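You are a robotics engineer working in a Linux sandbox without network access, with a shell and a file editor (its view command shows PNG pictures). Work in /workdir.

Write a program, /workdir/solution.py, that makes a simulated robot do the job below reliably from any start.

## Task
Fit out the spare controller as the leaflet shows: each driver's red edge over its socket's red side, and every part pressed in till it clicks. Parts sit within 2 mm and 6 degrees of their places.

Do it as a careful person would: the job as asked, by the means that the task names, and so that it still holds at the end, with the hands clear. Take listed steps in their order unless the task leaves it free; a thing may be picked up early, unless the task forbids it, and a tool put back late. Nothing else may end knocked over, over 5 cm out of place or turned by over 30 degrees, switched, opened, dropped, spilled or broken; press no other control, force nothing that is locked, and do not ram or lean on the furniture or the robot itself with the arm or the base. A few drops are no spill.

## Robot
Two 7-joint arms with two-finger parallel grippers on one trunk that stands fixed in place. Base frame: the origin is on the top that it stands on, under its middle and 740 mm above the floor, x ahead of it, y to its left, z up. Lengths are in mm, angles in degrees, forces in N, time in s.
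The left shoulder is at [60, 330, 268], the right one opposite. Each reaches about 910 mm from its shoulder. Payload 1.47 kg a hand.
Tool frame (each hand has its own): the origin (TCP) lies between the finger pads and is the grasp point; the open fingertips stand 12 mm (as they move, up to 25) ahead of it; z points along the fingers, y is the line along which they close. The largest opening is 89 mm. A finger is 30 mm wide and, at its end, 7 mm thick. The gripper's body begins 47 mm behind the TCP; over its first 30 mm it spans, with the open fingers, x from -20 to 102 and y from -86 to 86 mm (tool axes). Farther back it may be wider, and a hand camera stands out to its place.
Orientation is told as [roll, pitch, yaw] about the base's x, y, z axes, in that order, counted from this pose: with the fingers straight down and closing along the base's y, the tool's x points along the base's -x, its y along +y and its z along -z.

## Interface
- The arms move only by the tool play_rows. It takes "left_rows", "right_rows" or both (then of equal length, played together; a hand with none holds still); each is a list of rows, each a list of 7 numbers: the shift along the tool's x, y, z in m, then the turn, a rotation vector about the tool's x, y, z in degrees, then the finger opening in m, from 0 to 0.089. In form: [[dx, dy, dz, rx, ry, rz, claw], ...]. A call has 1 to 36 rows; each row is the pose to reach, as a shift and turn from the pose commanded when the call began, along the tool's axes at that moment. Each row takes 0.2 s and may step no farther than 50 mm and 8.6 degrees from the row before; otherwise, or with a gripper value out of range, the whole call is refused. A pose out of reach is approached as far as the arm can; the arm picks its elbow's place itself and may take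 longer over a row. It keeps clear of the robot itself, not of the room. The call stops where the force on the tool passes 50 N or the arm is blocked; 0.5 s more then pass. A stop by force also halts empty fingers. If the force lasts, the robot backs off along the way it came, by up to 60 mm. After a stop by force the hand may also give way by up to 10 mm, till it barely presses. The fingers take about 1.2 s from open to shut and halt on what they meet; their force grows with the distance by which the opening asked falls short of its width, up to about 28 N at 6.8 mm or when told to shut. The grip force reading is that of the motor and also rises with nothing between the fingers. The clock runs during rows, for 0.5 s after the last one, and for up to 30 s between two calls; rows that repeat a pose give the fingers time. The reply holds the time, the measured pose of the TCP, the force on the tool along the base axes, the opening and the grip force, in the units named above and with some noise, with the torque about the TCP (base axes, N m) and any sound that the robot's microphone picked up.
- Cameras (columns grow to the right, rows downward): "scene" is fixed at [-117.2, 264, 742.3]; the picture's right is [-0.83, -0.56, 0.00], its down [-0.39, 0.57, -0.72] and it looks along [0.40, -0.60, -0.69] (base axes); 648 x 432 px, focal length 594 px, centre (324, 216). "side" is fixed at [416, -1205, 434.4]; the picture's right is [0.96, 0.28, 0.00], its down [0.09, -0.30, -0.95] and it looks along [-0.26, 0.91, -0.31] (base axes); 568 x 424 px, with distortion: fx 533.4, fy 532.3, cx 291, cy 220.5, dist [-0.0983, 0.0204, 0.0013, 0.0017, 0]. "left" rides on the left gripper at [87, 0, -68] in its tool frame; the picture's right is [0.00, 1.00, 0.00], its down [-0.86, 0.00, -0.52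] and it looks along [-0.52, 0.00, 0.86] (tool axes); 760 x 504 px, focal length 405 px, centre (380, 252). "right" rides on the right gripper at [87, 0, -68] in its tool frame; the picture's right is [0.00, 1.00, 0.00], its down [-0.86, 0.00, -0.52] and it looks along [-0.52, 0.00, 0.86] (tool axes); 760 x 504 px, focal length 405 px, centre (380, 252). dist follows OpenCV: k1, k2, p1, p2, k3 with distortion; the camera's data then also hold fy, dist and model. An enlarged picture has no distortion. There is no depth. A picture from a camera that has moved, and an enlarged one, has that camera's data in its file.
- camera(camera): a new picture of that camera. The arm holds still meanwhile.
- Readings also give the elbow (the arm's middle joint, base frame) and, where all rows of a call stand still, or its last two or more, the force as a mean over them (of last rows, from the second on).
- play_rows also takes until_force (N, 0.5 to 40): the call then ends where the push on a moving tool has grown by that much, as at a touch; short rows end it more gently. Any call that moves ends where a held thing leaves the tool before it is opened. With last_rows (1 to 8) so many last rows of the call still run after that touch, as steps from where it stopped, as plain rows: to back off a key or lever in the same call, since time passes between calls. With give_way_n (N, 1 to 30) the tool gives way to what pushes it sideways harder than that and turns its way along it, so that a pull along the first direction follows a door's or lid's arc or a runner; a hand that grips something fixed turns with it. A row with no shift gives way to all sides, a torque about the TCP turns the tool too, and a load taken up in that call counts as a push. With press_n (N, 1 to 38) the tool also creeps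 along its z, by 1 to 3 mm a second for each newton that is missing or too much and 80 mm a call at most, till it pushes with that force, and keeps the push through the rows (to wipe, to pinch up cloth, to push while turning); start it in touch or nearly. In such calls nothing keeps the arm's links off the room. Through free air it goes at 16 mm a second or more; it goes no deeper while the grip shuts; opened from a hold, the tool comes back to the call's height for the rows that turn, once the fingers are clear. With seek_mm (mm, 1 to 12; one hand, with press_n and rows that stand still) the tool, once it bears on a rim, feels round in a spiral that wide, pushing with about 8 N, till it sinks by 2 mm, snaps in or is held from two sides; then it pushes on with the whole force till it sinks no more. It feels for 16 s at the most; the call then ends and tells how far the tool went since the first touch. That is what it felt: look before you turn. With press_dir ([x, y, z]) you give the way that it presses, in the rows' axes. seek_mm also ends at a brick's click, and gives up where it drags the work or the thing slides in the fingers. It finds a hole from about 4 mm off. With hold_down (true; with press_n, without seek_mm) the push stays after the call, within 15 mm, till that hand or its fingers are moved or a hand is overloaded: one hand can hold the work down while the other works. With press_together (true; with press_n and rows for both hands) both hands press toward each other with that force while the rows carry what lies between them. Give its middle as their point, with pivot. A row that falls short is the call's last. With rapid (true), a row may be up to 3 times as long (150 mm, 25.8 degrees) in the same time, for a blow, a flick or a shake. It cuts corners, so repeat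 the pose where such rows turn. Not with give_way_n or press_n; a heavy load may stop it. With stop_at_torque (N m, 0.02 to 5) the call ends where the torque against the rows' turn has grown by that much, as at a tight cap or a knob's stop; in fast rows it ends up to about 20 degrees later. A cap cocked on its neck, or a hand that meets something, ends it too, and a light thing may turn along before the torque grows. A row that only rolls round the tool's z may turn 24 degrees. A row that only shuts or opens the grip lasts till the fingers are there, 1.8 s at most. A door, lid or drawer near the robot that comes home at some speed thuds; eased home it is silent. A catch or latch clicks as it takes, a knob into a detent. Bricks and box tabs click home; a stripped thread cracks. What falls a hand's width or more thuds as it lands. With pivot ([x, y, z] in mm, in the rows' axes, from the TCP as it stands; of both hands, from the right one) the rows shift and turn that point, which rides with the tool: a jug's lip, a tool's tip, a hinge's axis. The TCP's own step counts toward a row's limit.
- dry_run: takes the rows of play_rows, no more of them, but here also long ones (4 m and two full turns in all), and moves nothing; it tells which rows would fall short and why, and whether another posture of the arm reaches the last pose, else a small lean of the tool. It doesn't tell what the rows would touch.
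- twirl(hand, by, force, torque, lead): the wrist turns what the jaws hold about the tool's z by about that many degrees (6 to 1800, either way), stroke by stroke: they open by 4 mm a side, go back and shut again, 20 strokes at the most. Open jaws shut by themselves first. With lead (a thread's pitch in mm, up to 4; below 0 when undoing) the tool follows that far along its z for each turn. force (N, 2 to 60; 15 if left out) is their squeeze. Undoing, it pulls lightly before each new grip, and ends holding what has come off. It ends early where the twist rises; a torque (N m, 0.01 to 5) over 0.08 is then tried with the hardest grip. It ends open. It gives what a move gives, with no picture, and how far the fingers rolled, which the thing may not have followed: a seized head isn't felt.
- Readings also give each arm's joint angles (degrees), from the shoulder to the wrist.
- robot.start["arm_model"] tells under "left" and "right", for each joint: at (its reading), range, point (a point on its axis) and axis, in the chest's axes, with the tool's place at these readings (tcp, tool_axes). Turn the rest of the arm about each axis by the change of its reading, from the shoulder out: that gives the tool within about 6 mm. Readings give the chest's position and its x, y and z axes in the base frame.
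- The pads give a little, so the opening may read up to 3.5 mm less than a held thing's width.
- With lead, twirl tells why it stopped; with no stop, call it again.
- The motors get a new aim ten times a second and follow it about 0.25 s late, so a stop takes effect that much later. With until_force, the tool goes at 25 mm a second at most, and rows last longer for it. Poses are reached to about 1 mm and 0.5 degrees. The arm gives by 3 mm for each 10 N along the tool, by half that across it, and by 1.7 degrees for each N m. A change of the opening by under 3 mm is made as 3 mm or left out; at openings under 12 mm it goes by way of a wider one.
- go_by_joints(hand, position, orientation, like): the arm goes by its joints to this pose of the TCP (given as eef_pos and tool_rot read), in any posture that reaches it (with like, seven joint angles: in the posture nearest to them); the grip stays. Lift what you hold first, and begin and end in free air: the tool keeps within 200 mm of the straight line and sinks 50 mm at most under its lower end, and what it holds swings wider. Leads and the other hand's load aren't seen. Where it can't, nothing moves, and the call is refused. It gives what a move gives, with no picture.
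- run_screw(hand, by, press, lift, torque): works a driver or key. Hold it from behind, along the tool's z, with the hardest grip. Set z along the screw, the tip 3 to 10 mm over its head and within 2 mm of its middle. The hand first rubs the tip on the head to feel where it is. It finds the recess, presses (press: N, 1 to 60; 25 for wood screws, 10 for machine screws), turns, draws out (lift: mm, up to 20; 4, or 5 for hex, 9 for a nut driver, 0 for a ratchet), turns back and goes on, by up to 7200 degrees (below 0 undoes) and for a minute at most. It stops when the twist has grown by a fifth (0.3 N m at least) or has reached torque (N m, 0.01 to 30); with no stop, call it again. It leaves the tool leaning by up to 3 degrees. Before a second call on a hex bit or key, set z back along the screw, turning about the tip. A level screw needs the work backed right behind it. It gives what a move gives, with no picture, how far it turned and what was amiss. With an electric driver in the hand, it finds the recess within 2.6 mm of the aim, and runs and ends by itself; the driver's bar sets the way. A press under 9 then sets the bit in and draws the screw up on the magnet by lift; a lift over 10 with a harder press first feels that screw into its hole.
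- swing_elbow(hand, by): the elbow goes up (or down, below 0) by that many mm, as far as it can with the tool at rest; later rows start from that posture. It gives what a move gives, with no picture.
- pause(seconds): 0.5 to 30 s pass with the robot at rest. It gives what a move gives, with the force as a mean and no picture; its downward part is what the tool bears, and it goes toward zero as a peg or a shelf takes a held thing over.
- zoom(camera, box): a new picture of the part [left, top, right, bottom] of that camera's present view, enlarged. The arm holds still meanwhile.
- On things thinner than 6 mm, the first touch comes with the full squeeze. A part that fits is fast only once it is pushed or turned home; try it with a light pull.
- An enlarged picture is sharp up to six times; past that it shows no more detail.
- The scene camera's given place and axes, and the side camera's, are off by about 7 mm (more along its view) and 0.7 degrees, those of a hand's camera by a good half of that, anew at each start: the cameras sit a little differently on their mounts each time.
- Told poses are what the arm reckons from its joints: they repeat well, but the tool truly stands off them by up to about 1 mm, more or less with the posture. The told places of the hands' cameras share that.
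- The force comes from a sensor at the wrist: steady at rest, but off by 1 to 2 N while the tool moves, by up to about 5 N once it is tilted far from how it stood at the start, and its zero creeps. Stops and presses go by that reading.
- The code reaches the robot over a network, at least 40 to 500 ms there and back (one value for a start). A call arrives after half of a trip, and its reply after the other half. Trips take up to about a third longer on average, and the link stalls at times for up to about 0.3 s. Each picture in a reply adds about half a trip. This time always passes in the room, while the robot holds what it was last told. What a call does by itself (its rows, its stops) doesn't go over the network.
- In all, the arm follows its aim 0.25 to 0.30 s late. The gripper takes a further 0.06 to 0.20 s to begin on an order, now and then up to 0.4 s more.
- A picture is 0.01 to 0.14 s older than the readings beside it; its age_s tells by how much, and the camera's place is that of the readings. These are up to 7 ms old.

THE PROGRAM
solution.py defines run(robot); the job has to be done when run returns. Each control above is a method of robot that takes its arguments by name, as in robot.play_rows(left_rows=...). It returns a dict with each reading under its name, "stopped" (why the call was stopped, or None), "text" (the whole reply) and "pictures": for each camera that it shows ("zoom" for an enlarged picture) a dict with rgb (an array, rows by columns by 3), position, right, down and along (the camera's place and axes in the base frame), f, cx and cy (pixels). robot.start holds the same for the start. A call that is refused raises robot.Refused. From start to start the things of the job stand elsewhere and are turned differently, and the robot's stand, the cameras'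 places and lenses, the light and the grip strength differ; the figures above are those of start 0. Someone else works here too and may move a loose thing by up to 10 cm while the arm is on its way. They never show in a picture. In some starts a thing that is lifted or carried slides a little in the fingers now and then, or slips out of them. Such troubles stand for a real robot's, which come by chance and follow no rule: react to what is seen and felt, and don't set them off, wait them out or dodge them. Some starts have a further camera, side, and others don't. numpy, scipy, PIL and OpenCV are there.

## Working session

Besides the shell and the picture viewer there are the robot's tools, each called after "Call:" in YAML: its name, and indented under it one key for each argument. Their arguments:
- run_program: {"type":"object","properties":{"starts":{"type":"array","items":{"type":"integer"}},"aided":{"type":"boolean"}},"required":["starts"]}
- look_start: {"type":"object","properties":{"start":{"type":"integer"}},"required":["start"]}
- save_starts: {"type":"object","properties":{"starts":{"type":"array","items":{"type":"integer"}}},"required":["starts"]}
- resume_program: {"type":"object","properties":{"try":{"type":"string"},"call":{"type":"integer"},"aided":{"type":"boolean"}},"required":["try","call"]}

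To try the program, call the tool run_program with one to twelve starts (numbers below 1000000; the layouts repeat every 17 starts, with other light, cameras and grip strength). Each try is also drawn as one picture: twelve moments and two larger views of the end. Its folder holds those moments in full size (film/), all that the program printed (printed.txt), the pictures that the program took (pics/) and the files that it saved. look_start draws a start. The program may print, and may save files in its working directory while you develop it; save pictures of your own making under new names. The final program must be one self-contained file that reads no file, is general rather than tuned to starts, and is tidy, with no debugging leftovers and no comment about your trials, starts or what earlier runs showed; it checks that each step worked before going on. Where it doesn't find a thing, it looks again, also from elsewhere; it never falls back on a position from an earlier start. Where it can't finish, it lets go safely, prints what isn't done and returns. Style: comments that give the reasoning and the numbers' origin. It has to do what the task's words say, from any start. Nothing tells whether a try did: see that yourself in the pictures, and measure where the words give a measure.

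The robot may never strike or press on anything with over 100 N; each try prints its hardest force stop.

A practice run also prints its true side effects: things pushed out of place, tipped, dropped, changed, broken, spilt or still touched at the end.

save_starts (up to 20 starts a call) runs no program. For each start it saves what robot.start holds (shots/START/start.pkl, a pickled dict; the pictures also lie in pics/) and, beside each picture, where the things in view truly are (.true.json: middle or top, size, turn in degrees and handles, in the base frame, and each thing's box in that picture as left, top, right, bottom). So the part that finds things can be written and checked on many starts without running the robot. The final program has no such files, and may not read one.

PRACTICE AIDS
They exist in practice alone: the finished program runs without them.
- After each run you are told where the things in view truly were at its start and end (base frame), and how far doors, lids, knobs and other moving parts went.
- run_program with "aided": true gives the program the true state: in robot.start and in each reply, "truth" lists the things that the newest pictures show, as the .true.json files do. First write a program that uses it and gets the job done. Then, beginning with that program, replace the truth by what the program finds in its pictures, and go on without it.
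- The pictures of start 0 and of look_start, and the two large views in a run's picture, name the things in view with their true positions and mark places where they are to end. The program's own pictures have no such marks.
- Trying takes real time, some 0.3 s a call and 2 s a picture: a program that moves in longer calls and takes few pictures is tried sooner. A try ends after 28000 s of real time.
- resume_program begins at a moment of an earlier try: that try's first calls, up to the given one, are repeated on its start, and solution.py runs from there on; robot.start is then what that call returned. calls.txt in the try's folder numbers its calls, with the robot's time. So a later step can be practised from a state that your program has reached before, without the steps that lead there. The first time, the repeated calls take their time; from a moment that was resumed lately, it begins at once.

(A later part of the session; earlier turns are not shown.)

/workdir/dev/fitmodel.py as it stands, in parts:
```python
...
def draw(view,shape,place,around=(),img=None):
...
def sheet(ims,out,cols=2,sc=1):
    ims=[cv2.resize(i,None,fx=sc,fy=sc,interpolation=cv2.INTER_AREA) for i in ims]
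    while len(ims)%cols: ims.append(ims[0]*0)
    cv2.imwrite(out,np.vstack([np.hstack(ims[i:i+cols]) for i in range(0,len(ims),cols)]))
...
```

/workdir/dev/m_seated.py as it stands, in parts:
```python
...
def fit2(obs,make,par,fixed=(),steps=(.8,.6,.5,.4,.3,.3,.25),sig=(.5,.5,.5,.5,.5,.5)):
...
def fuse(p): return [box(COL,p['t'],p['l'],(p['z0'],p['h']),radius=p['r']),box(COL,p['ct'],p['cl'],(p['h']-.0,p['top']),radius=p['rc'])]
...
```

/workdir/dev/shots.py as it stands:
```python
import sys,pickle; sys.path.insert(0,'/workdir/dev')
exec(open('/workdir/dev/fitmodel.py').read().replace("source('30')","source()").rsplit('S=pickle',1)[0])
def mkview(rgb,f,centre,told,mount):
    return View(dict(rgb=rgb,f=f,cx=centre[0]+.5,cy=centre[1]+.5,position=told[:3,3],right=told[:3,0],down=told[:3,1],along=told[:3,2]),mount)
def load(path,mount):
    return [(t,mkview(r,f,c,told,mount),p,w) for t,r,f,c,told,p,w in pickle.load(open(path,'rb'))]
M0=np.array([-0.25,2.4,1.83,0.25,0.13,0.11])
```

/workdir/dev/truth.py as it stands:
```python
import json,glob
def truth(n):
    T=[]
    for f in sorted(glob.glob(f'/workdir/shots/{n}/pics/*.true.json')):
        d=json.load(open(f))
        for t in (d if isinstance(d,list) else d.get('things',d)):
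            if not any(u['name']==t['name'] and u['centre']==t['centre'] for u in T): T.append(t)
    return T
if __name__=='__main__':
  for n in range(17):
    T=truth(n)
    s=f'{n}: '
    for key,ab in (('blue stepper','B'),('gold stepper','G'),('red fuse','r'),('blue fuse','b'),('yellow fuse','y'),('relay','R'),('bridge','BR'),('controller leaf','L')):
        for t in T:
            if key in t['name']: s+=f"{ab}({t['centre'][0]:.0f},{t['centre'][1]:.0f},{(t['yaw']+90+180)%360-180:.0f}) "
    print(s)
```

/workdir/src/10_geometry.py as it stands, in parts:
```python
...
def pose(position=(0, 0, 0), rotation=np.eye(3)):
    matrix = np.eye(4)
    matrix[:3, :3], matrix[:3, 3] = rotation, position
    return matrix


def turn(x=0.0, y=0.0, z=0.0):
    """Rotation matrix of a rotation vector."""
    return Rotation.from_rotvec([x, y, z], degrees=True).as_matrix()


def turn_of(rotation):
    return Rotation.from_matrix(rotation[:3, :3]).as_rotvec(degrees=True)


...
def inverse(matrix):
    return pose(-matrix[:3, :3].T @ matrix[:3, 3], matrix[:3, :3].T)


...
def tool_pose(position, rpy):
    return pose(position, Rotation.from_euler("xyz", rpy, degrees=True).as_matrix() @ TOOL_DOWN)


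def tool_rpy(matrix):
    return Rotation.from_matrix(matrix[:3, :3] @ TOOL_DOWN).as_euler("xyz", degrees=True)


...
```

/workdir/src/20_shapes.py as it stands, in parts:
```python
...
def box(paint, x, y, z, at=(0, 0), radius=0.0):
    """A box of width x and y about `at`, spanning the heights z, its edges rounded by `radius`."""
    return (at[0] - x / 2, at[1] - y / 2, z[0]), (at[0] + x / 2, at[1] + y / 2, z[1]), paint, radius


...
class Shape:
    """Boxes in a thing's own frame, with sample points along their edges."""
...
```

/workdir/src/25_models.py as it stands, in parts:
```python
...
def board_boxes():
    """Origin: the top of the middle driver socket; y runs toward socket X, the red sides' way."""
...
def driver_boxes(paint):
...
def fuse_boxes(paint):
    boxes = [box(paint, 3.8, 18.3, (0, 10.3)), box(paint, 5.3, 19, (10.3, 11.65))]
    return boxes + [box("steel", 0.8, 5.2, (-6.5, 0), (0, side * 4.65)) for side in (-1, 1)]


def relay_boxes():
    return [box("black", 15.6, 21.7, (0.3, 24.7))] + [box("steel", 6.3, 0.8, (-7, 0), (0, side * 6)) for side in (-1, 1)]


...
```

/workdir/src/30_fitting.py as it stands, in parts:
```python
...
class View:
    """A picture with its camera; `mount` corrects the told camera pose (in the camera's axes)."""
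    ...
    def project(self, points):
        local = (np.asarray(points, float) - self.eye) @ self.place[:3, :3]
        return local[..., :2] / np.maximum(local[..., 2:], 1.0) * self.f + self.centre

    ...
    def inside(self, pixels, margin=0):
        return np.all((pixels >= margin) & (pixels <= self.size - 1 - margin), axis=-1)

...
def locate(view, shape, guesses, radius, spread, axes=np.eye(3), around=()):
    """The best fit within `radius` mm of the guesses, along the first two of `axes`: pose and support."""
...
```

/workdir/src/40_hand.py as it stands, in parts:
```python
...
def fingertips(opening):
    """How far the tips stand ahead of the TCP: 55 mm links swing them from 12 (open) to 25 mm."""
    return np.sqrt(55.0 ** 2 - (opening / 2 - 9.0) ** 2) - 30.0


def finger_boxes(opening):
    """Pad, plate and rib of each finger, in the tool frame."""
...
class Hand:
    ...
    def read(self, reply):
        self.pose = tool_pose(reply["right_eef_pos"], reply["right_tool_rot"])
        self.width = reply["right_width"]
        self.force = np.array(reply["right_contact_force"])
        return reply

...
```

View /workdir/pics/a.png

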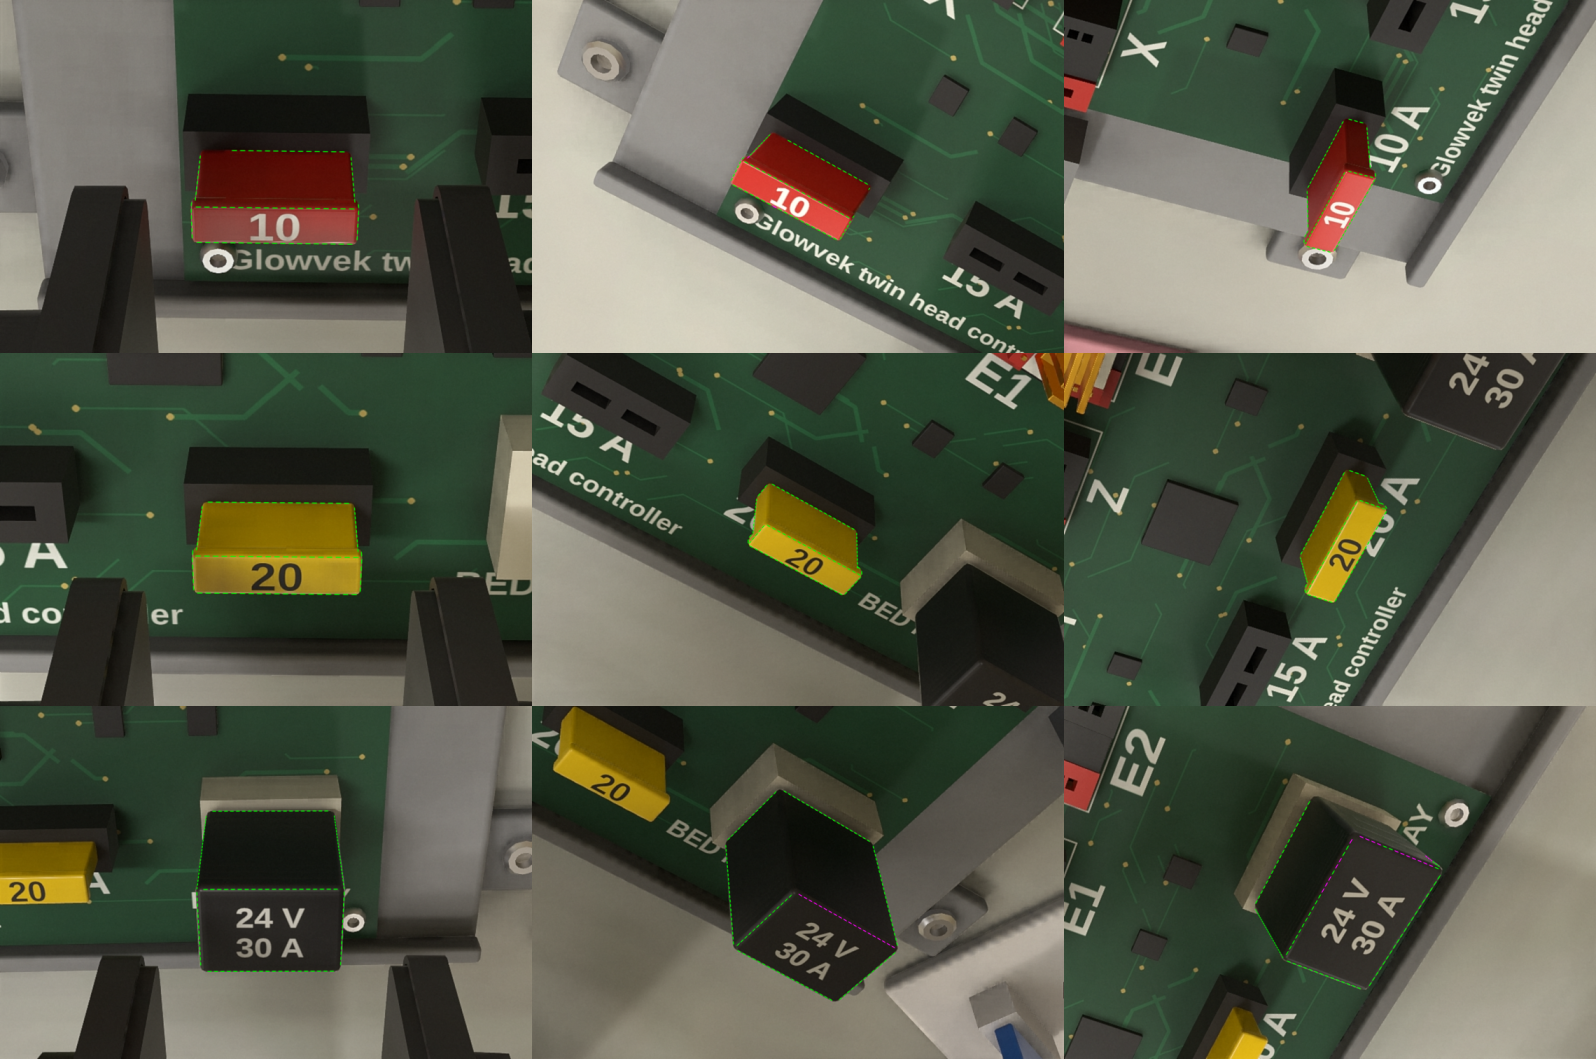

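```bash
cd /workdir; python3 - <<'E'
s=open('src/25_models.py').read()
s=s.replace('boxes = [box(paint, 3.8, 18.3, (0, 10.3)), box(paint, 5.3, 19, (10.3, 11.65))]','boxes = [box(paint, 4.24, 18.66, (0, 10.65), radius=0.5), box(paint, 5.38, 19.24, (10.65, 12.45), radius=0.3)]')
s=s.replace('''    return [box("black", 15.6, 21.7, (0.3, 24.7))] + [box("steel", 6.3, 0.8, (-7, 0), (0, side * 6)) for side in (-1, 1)]''','''    boxes = [box("black", 15.73, 21.76, (0.15, 24.9), radius=0.85)]
    return boxes + [box("brass", 6.3, 0.8, (-7, 0.15), (0, side * 6)) for side in (-1, 1)]''')
open('src/25_models.py','w').write(s)
E
cat > /tmp/a.py <<'E'
exec(open('/workdir/dev/shots.py').read())
M=M0+[.4,0,0,0,0,0]
S=load('runs/014_start0/shots.pkl',M); BOARD=Shape(board_boxes()); ims=[]
for name,sh,at,yaw,seat in [('driver',Shape(driver_boxes('gold')),[187.7,-132.8,10],0,[0,-29,0]),('red',Shape(fuse_boxes('red')),[280.7,-473,12.5],-18,[-56,62,.5]),('yellow',Shape(fuse_boxes('yellow')),[237,-458,12.5],-18,[-56,-14,.5]),('relay',Shape(relay_boxes()),[324.6,-487,12.5],-18,[-56,-54,.5])]:
    T=pose(at,turn(z=yaw)); GR=Shape([box('stand',400,400,(-9,0))]),pose([*at[:2],at[2]-(6.3 if name=='driver' else .6)])
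    for t,v,p,w in S:
        if not t.startswith(name) or t.endswith(('seated','sought','home','open')): continue
        F=(Shape(finger_boxes(w),99),p); k=t[len(name):]
        if k in('pick','around','gripped'):
            T,s=locate(v,sh,[T],2,[3,3,3,.3,.3,3],around=[F,GR]); A=[F,GR]
        else:
            T,s=locate(v,sh,[p@held],2,[3,3,3,.3,2,.3],around=[F]); A=[F]
        H=inverse(p)@T
        if k=='around': held=H
        x=''
        if k in('hover','touch'):
            B,s2=locate(v,BOARD,[pose([275.2,-306.3,19.8])],3,[2,2,2,.4,.4,.5],around=[F,(sh,T)]); x=(inverse(B@pose(seat))@T)[:3,3]
        print(t,'world',T[:3,3] if k in('pick','around','gripped') else '','held',H[:3,3],turn_of(np.diag([1,-1,-1])@H[:3,:3]),round(s,2),x)
        if k in('around','touch') or (k=='lifted'): ims.append(draw(v,sh,T,A)[:420,150:610])
sheet(ims[3:],'pics/a.png',3,1)
E
python3 /tmp/a.py
```

```text
driverpick world [ 187.67 -132.79    9.92] held [-0.44  3.08 62.99] [0.08 0.09 0.02] 0.86 
driveraround world [ 188.37 -133.05    9.88] held [ 0.51  0.1  30.52] [ 0.08  0.23 -0.21] 0.77 
drivergripped world [ 188.26 -133.72    9.9 ] held [ 0.41  0.56 30.6 ] [ 0.1   0.3  -0.26] 0.66 
driverlifted world  held [ 0.38  0.43 31.12] [ 0.07  0.51 -0.22] 0.76 
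driverhover world  held [ 0.89  0.45 30.5 ] [ 0.08  0.08 -0.2 ] 0.73 [ 1.79 -1.12 18.24]
driverhover world  held [ 0.37  0.57 30.71] [ 0.08  0.09 -0.21] 0.73 [ 1.01 -0.48  9.33]
drivertouch world  held [ 0.33  0.59 30.56] [ 0.08  0.12 -0.21] 0.71 [ 0.74 -0.09  4.61]
redpick world [ 279.7  -472.6    10.64] held [-2.9   0.91 62.65] [-0.11  0.09 -0.41] 0.83 
redaround world [ 279.65 -472.3    10.46] held [-0.83 -0.54 30.24] [-0.12  0.09 -0.19] 0.8 
redgripped world [ 278.74 -472.48    9.63] held [-1.73 -0.04 31.27] [-0.12  0.09  0.11] 0.66 
redlifted world  held [-1.6   0.05 30.91] [-0.13  0.17 -0.16] 0.77 
redhover world  held [-1.65  0.21 30.86] [-0.12  0.03 -0.18] 0.83 [-1.09  0.89 16.02]
redhover world  held [-1.46  0.12 31.05] [-0.12  0.09 -0.18] 0.83 [-0.13  0.11  8.49]
redtouch world  held [-1.42  0.48 30.68] [-0.13 -0.01 -0.19] 0.73 [-0.16 -0.45  5.38]
yellowpick world [ 236.16 -458.03   10.59] held [ 3.78  2.   61.47] [-0.61 -0.41 -0.16] 0.79 
yellowaround world [ 235.91 -457.81   10.71] held [ 5.05  0.38 29.45] [-0.52 -0.52 -0.54] 0.73 
yellowgripped world [ 236.59 -457.95   10.95] held [ 5.55  0.24 29.41] [-0.52 -0.41 -0.39] 0.59 
yellowlifted world  held [ 5.23  0.53 29.76] [-0.7   0.17 -0.51] 0.82 
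yellowhover world  held [ 5.14  0.31 30.21] [-0.5  -1.21 -0.52] 0.72 [-1.82 -1.73 17.84]
yellowhover world  held [ 5.46  0.36 29.11] [-0.48  0.61 -0.53] 0.82 [-2.65 -1.64  8.6 ]
yellowtouch world  held [ 5.18  0.36 29.69] [-0.49  0.69 -0.54] 0.8 [-2.45 -1.54  5.74]
relaypick world [ 324.14 -487.12   12.18] held [ 4.58  1.74 66.37] [-0.24 -0.54 -0.6 ] 0.85 
relayaround world [ 324.08 -487.02   12.19] held [ 6.15 -0.04 35.86] [-0.15 -0.34 -0.05] 0.84 
relaygripped world [ 323.63 -486.95   11.83] held [ 5.7   0.03 36.32] [-0.12 -0.35 -0.05] 0.67 
relaylifted world  held [ 6.12  0.34 35.87] [-0.14 -0.3  -0.06] 0.73 
relayhover world  held [ 6.38  0.55 35.73] [-0.13 -0.25 -0.08] 0.78 [-1.06 -0.3  20.99]
relayhover world  held [ 6.15  0.33 35.95] [-0.13 -0.19 -0.07] 0.78 [ 0.33  0.52 13.36]
relaytouch world  held [ 6.06  0.2  36.53] [-0.16 -0.11 -0.05] 0.69 [0.66 0.09 7.9 ]
```

View /workdir/pics/a.png

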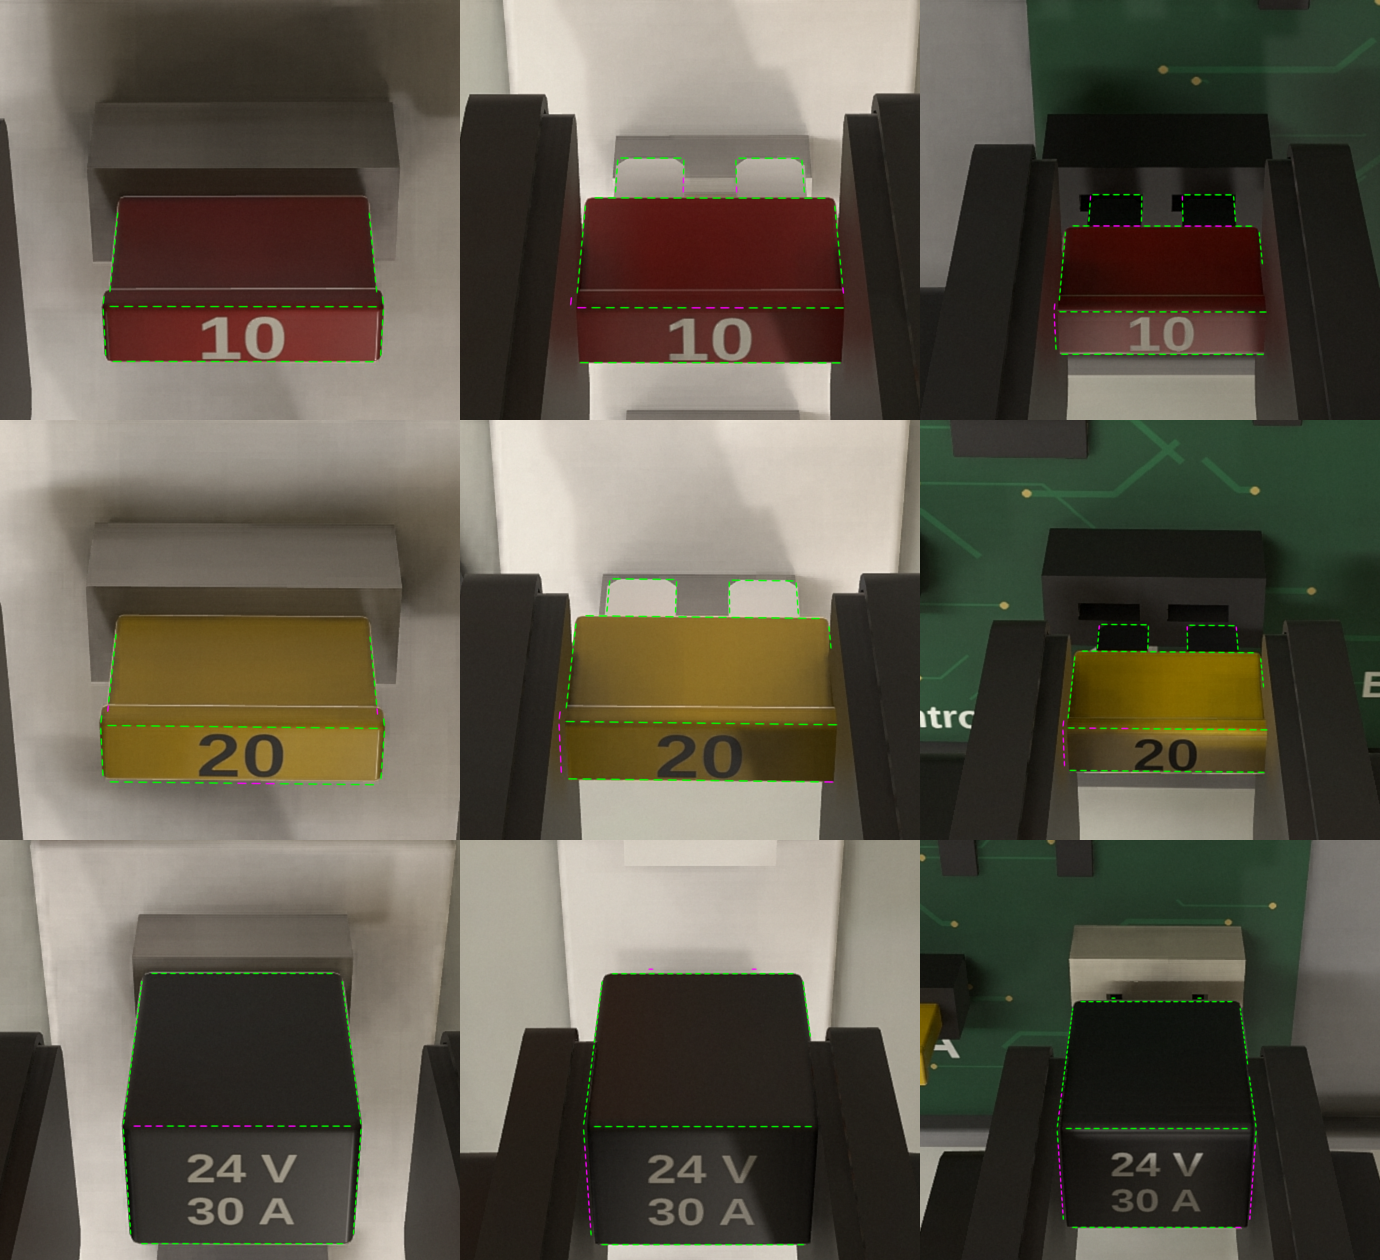

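```bash
cd /workdir
cat > dev/m_fingers.py <<'E'
exec(open('/workdir/dev/m_seated.py').read().split("def fuse(p)")[0])
import json,glob
def loadpic(f):
    d=json.load(open(f[:-4]+'.json')); d['rgb']=cv2.imread(f)[...,::-1]; return d
if __name__=='__main__':
    st=pickle.load(open('shots/0/start.pkl','rb'))
    ON=inverse(tool_pose(st['right_eef_pos'],st['right_tool_rot']))@View(st['pictures']['right']).told; print(ON)
    print(json.load(open('runs/005_start0/pics/004_right.json')))
    obs=[]
    for f in sorted(glob.glob('runs/005_start0/pics/*_right.png'))[1:]:
        v=View(loadpic(f),M); obs.append((v,v.told@inverse(ON),[]))
    def fing(p,w=88.8):
        tip=fingertips(w); b=[]
        for s in (-1,1):
            b+=[box('finger',p['pw'],p['pt'],(tip-p['p1'],tip-p['p0']),(0,s*(w+p['pt'])/2+s*p['in'])),box('finger',p['w'],p['t']-p['pt'],(tip-p['l1'],tip-p['l0']),(0,s*(w+p['pt']+p['t'])/2+s*p['in'])),box('finger',p['rw'],p['rt']-p['t'],(tip-75,tip-p['r0']),(0,s*(w+p['rt']+p['t'])/2+s*p['in']))]
        return b
    par={'in':0,'pw':30,'pt':2,'p0':1.5,'p1':38,'w':32,'t':7,'l0':1,'l1':39,'rw':26,'rt':13,'r0':15}
    p,sh,D=fit2(obs,fing,par,('in',),steps=(1.5,1,1,.8,.6,.5,.4,.3,.3),sig=(.01,.5,.01,.01,.01,.01))
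    ims=[draw(v,sh,T@D)[252:] for v,T,A in obs[:1]]+[cv2.convertScaleAbs(obs[0][0].rgb[252:,:,::-1],alpha=2.5)]
    sheet(ims,'pics/a.png',1,2)
E
python3 dev/m_fingers.py
```

```text
[[ -0.    -0.86  -0.52  86.28]
 [  1.    -0.    -0.     0.48]
 [  0.    -0.52   0.86 -66.95]
 [  0.     0.     0.     1.  ]]
{'position': [436.7, -379.4, 317.3], 'right': [0.0004, -1.0, 0.0012], 'down': [-0.8561, 0.0002, 0.5169], 'along': [-0.5169, -0.0013, -0.8561], 'f': 405.2, 'cx': 380.0, 'cy': 252.0, 'age_s': 0.026}
rms 0.045 offset [-0.    0.92 -0.   -0.01 -0.    0.01] {'in': 0.0, 'pw': 29.48, 'pt': 2.27, 'p0': 0.95, 'p1': 38.08, 'w': 30.54, 't': 7.21, 'l0': 1.61, 'l1': 39.14, 'rw': 25.81, 'rt': 14.09, 'r0': 16.45}
```

View /workdir/pics/a.png

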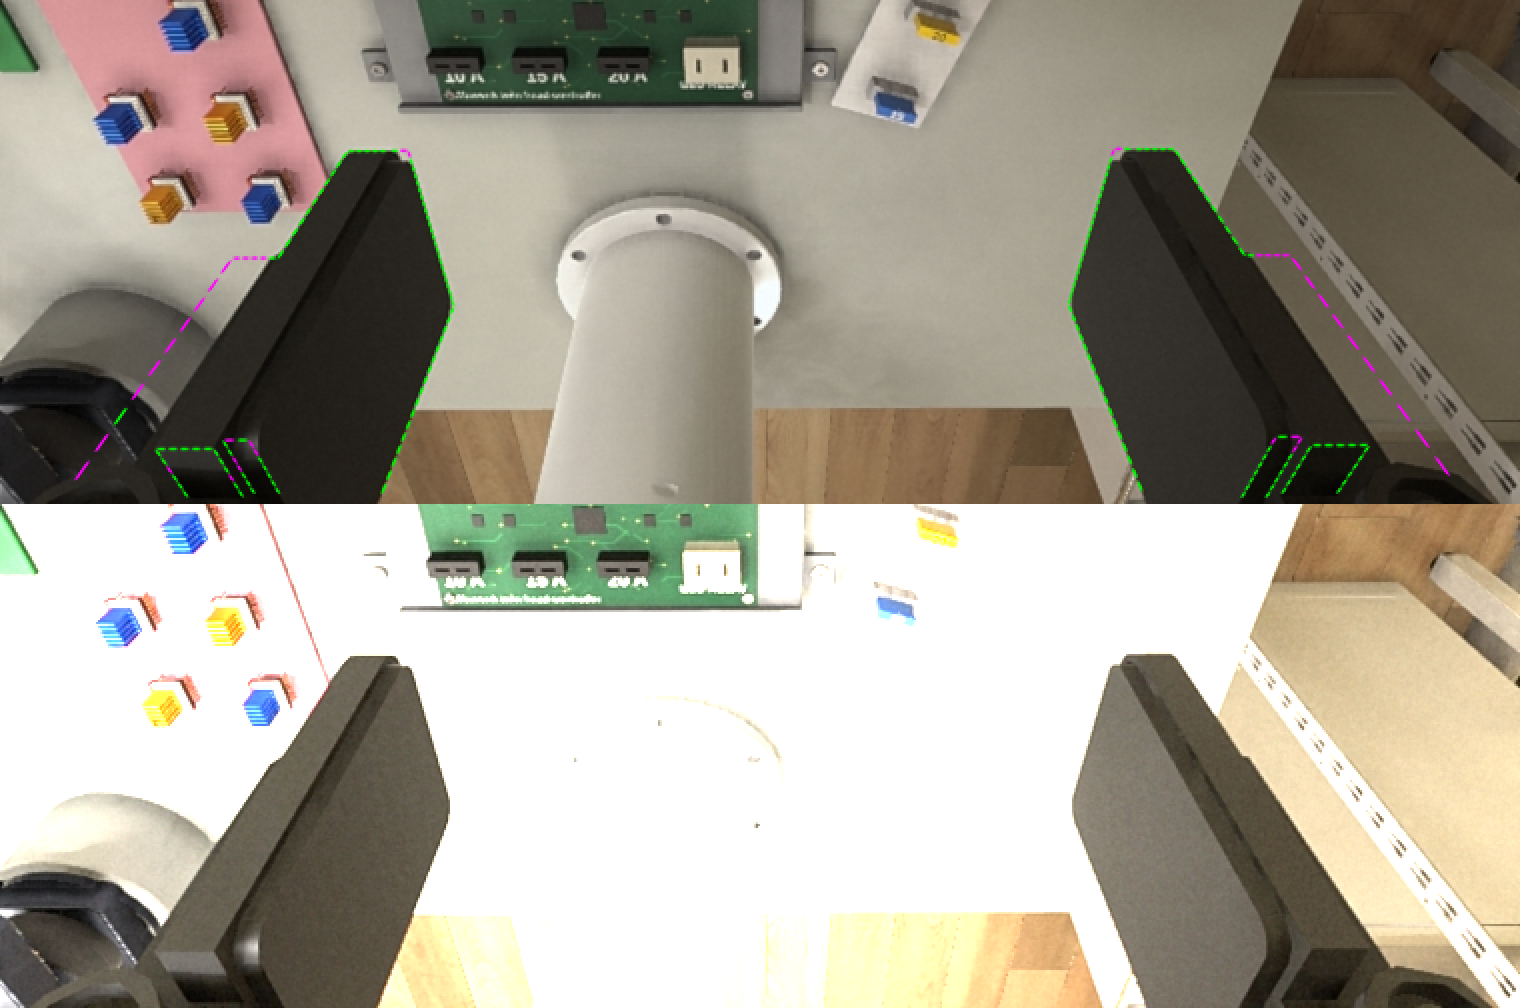

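```bash
cd /workdir; cat > /tmp/a.py <<'E'
exec(open('/workdir/dev/shots.py').read())
S8=pickle.load(open('/workdir/runs/008_start0/shots.pkl','rb'))
last=None
for t,pic,p,r,w in S8[::4]:
    O=inverse(tool_pose(p,r))@View(pic).told; print(t,p,r,O[:3,3],turn_of(O))
for t,v,p,w in load('runs/014_start0/shots.pkl',M0)[::7]:
    O=inverse(p)@v.told; print(t,p[:3,3],tool_rpy(p),O[:3,3],turn_of(O))
for n in range(4):
    st=pickle.load(open(f'shots/{n}/start.pkl','rb'))
    O=inverse(tool_pose(st['right_eef_pos'],st['right_tool_rot']))@View(st['pictures']['right']).told; print(n,O[:3,3],turn_of(O),st['pictures']['right']['f'])
E
python3 /tmp/a.py
```

```text
board [289.6, -300.3, 110.4] [-0.2, -0.1, 90.1] [ 85.98  -0.18 -66.95] [-24.4  -24.42  87.57]
board [290.2, -299.5, 110.0] [-0.1, 0.2, -90.0] [ 86.74   0.28 -67.4 ] [-24.41 -24.38  87.67]
board [290.3, -299.9, 75.2] [-0.2, 0.0, -134.9] [ 87.19  -0.01 -67.5 ] [-24.4  -24.43  87.61]
board [290.3, -300.3, 75.4] [0.1, -0.1, 179.9] [ 86.78  -0.53 -67.25] [-24.37 -24.41  87.62]
board [290.1, -300.3, 74.7] [0.1, -0.2, 135.1] [ 86.32  -0.58 -67.1 ] [-24.4  -24.41  87.56]
board [340.5, -279.8, 110.5] [-0.2, -24.8, -179.8] [ 86.99   0.14 -67.3 ] [-24.34 -24.41  87.61]
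blue [250.0, -129.9, 60.5] [0.1, 0.2, 135.0] [ 86.36  -0.45 -66.9 ] [-24.4  -24.43  87.65]
blue [249.8, -129.8, 60.5] [0.2, 0.1, -135.1] [ 86.81  -0.2  -67.35] [-24.41 -24.38  87.59]
blue [290.0, -130.0, 69.8] [0.0, -25.0, -180.0] [ 86.75  -0.8  -67.38] [-24.44 -24.35  87.58]
yellow [300.2, -469.7, 85.0] [0.1, -0.1, 100.1] [ 86.5   -0.3  -67.15] [-24.38 -24.44  87.59]
red [299.9, -469.1, 85.4] [-0.2, 0.2, -140.1] [ 86.83   0.34 -67.2 ] [-24.45 -24.39  87.59]
relay [300.2, -469.8, 85.0] [0.0, 0.3, -99.9] [ 86.66   0.16 -66.95] [-24.46 -24.46  87.62]
bridge [369.9, -396.4, 110.0] [0.0, 0.0, 134.9] [ 86.34  -0.5  -67.  ] [-24.38 -24.38  87.57]
bridge [400.0, -560.3, 109.8] [-0.2, -25.1, 139.9] [ 86.98  -0.12 -67.25] [-24.34 -24.45  87.63]
driverpick [ 188.1 -129.6   72.9] [   0.1   -0.  -179.8] [ 87.1   -0.38 -67.4 ] [-24.38 -24.43  87.56]
driversought [ 275.2 -335.4   52.1] [  -0.8   -0.5 -179.7] [ 86.81  -0.28 -67.36] [-24.41 -24.32  87.67]
redlifted [ 280.9 -472.7   96.1] [ -0.1   0.1 161.6] [ 86.51  -0.51 -66.95] [-24.4  -24.4   87.59]
redseated [ 218.1 -245.8   68.2] [  -0.2    0.7 -179.3] [ 87.04  -0.48 -67.14] [-24.38 -24.39  87.65]
yellowtouch [ 212.  -322.1   55.9] [  -0.9   -0.9 -179.7] [ 86.85  -0.39 -67.17] [-24.43 -24.38  87.6 ]
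relaygripped [ 318.5 -485.3   48.2] [ -0.1  -0.5 161.8] [ 86.76  -0.52 -67.36] [-24.38 -24.42  87.59]
relayopen [ 213.8 -358.8   57.5] [  1.2  -1.1 179.5] [ 86.91  -0.36 -67.2 ] [-24.42 -24.39  87.6 ]
redseated [ 249.9 -304.9   99.7] [  -0.3    0.1 -144.9] [ 87.1    0.4  -67.55] [-24.39 -24.39  87.7 ]
driverseated [ 250.5 -305.    99.9] [ -0.1   0.  144.9] [ 86.58  -0.58 -67.3 ] [-24.37 -24.35  87.6 ]
relayseated [ 250.2 -304.9  100.2] [ -0.1   0.1 110.1] [ 86.53  -0.55 -67.05] [-24.48 -24.38  87.56]
0 [ 86.28   0.48 -66.95] [-24.41 -24.44  87.62] 405.2
1 [ 86.3   0.4 -67.1] [-24.53 -24.37  87.52] 405.2
2 [ 86.3   0.5 -67.4] [-24.41 -24.41  87.57] 405.2
3 [ 86.4    0.38 -67.2 ] [-24.34 -24.42  87.61] 405.2
```

```bash
cd /workdir
cat > /tmp/a.py <<'E'
exec(open('/workdir/dev/m_fingers.py').read().split("if __name__")[0])
from truth import truth
import collections
R=collections.defaultdict(list)
for n in range(17):
    v=View(loadpic(glob.glob(f'runs/00[56]_start{n}/pics/004_right.png')[0]))
    rgb=v.smooth; hsv=cv2.cvtColor(rgb/255,cv2.COLOR_RGB2HSV)
    tab=np.median(rgb[:330].reshape(-1,3),0); R['table'].append(tab)
    hsv=cv2.cvtColor((rgb/tab).astype(np.float32),cv2.COLOR_RGB2HSV)
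    for t in truth(n):
        if not any(k in t['name'] for k in('driver','fuse','relay','bridge')) or 'stand' in t['name']: continue
        c=np.array(t['centre'])+[0,0,6]
        if 'bridge' in t['name']: a=np.radians(t['yaw']); c=c+[80*np.cos(a),80*np.sin(a),3]
        u=v.project(c)
        if u[1]>322 or not v.inside(u,8): continue
        x,y=np.round(u).astype(int); P=hsv[y-6:y+7,x-6:x+7].reshape(-1,3)
        key=-P[:,1]*P[:,2] if 'relay' not in t['name'] else P[:,2]
        P=P[np.argsort(key)[:50]]; P[:,0]=(P[:,0]+60)%360-60
        R[t['name']].append(np.median(P,0))
        if 'driver' in t['name']: q=hsv[y,x-20]; R['mat'].append([(q[0]+60)%360-60,q[1],q[2]])
    c=np.array([248,-305 if n in(0,7,14,16) else -405,12])+[0,45,0]; x,y=np.round(v.project(c)).astype(int); R['pcb'].append(np.median(hsv[y-4:y+5,x-4:x+5].reshape(-1,3),0))
for k,a in R.items(): a=np.array(a); print(k,len(a),np.percentile(a,2,0),np.median(a,0),np.percentile(a,98,0))
E
python3 /tmp/a.py
```

```text
table 17 [117.45 110.97 105.13] [140.38 126.99 117.1 ] [182.58 165.02 142.13]
blue stepper driver 44 [220.38   0.65   0.88] [221.85   0.77   1.01] [226.61   0.81   1.36]
mat 71 [-49.88   0.03   1.09] [-19.7    0.25   1.24] [205.54   0.27   1.42]
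gold stepper driver 27 [33.59  0.69  0.95] [38.46  0.76  1.08] [43.26  0.82  1.36]
red fuse 16 [2.12 0.51 0.76] [3.23 0.68 1.  ] [4.25 0.74 1.15]
blue fuse 10 [218.86   0.45   0.87] [220.14   0.59   1.08] [220.78   0.65   1.3 ]
yellow fuse 13 [48.67  0.7   0.89] [49.56  0.78  1.05] [50.86  0.82  1.25]
bed relay 17 [40.3   0.03  0.18] [59.37  0.06  0.26] [192.05   0.1    0.37]
fan bridge 17 [25.47  0.76  1.15] [27.04  0.81  1.31] [28.12  0.83  1.39]
pcb 17 [143.08   0.35   0.39] [147.25   0.42   0.45] [149.95   0.48   0.54]
```

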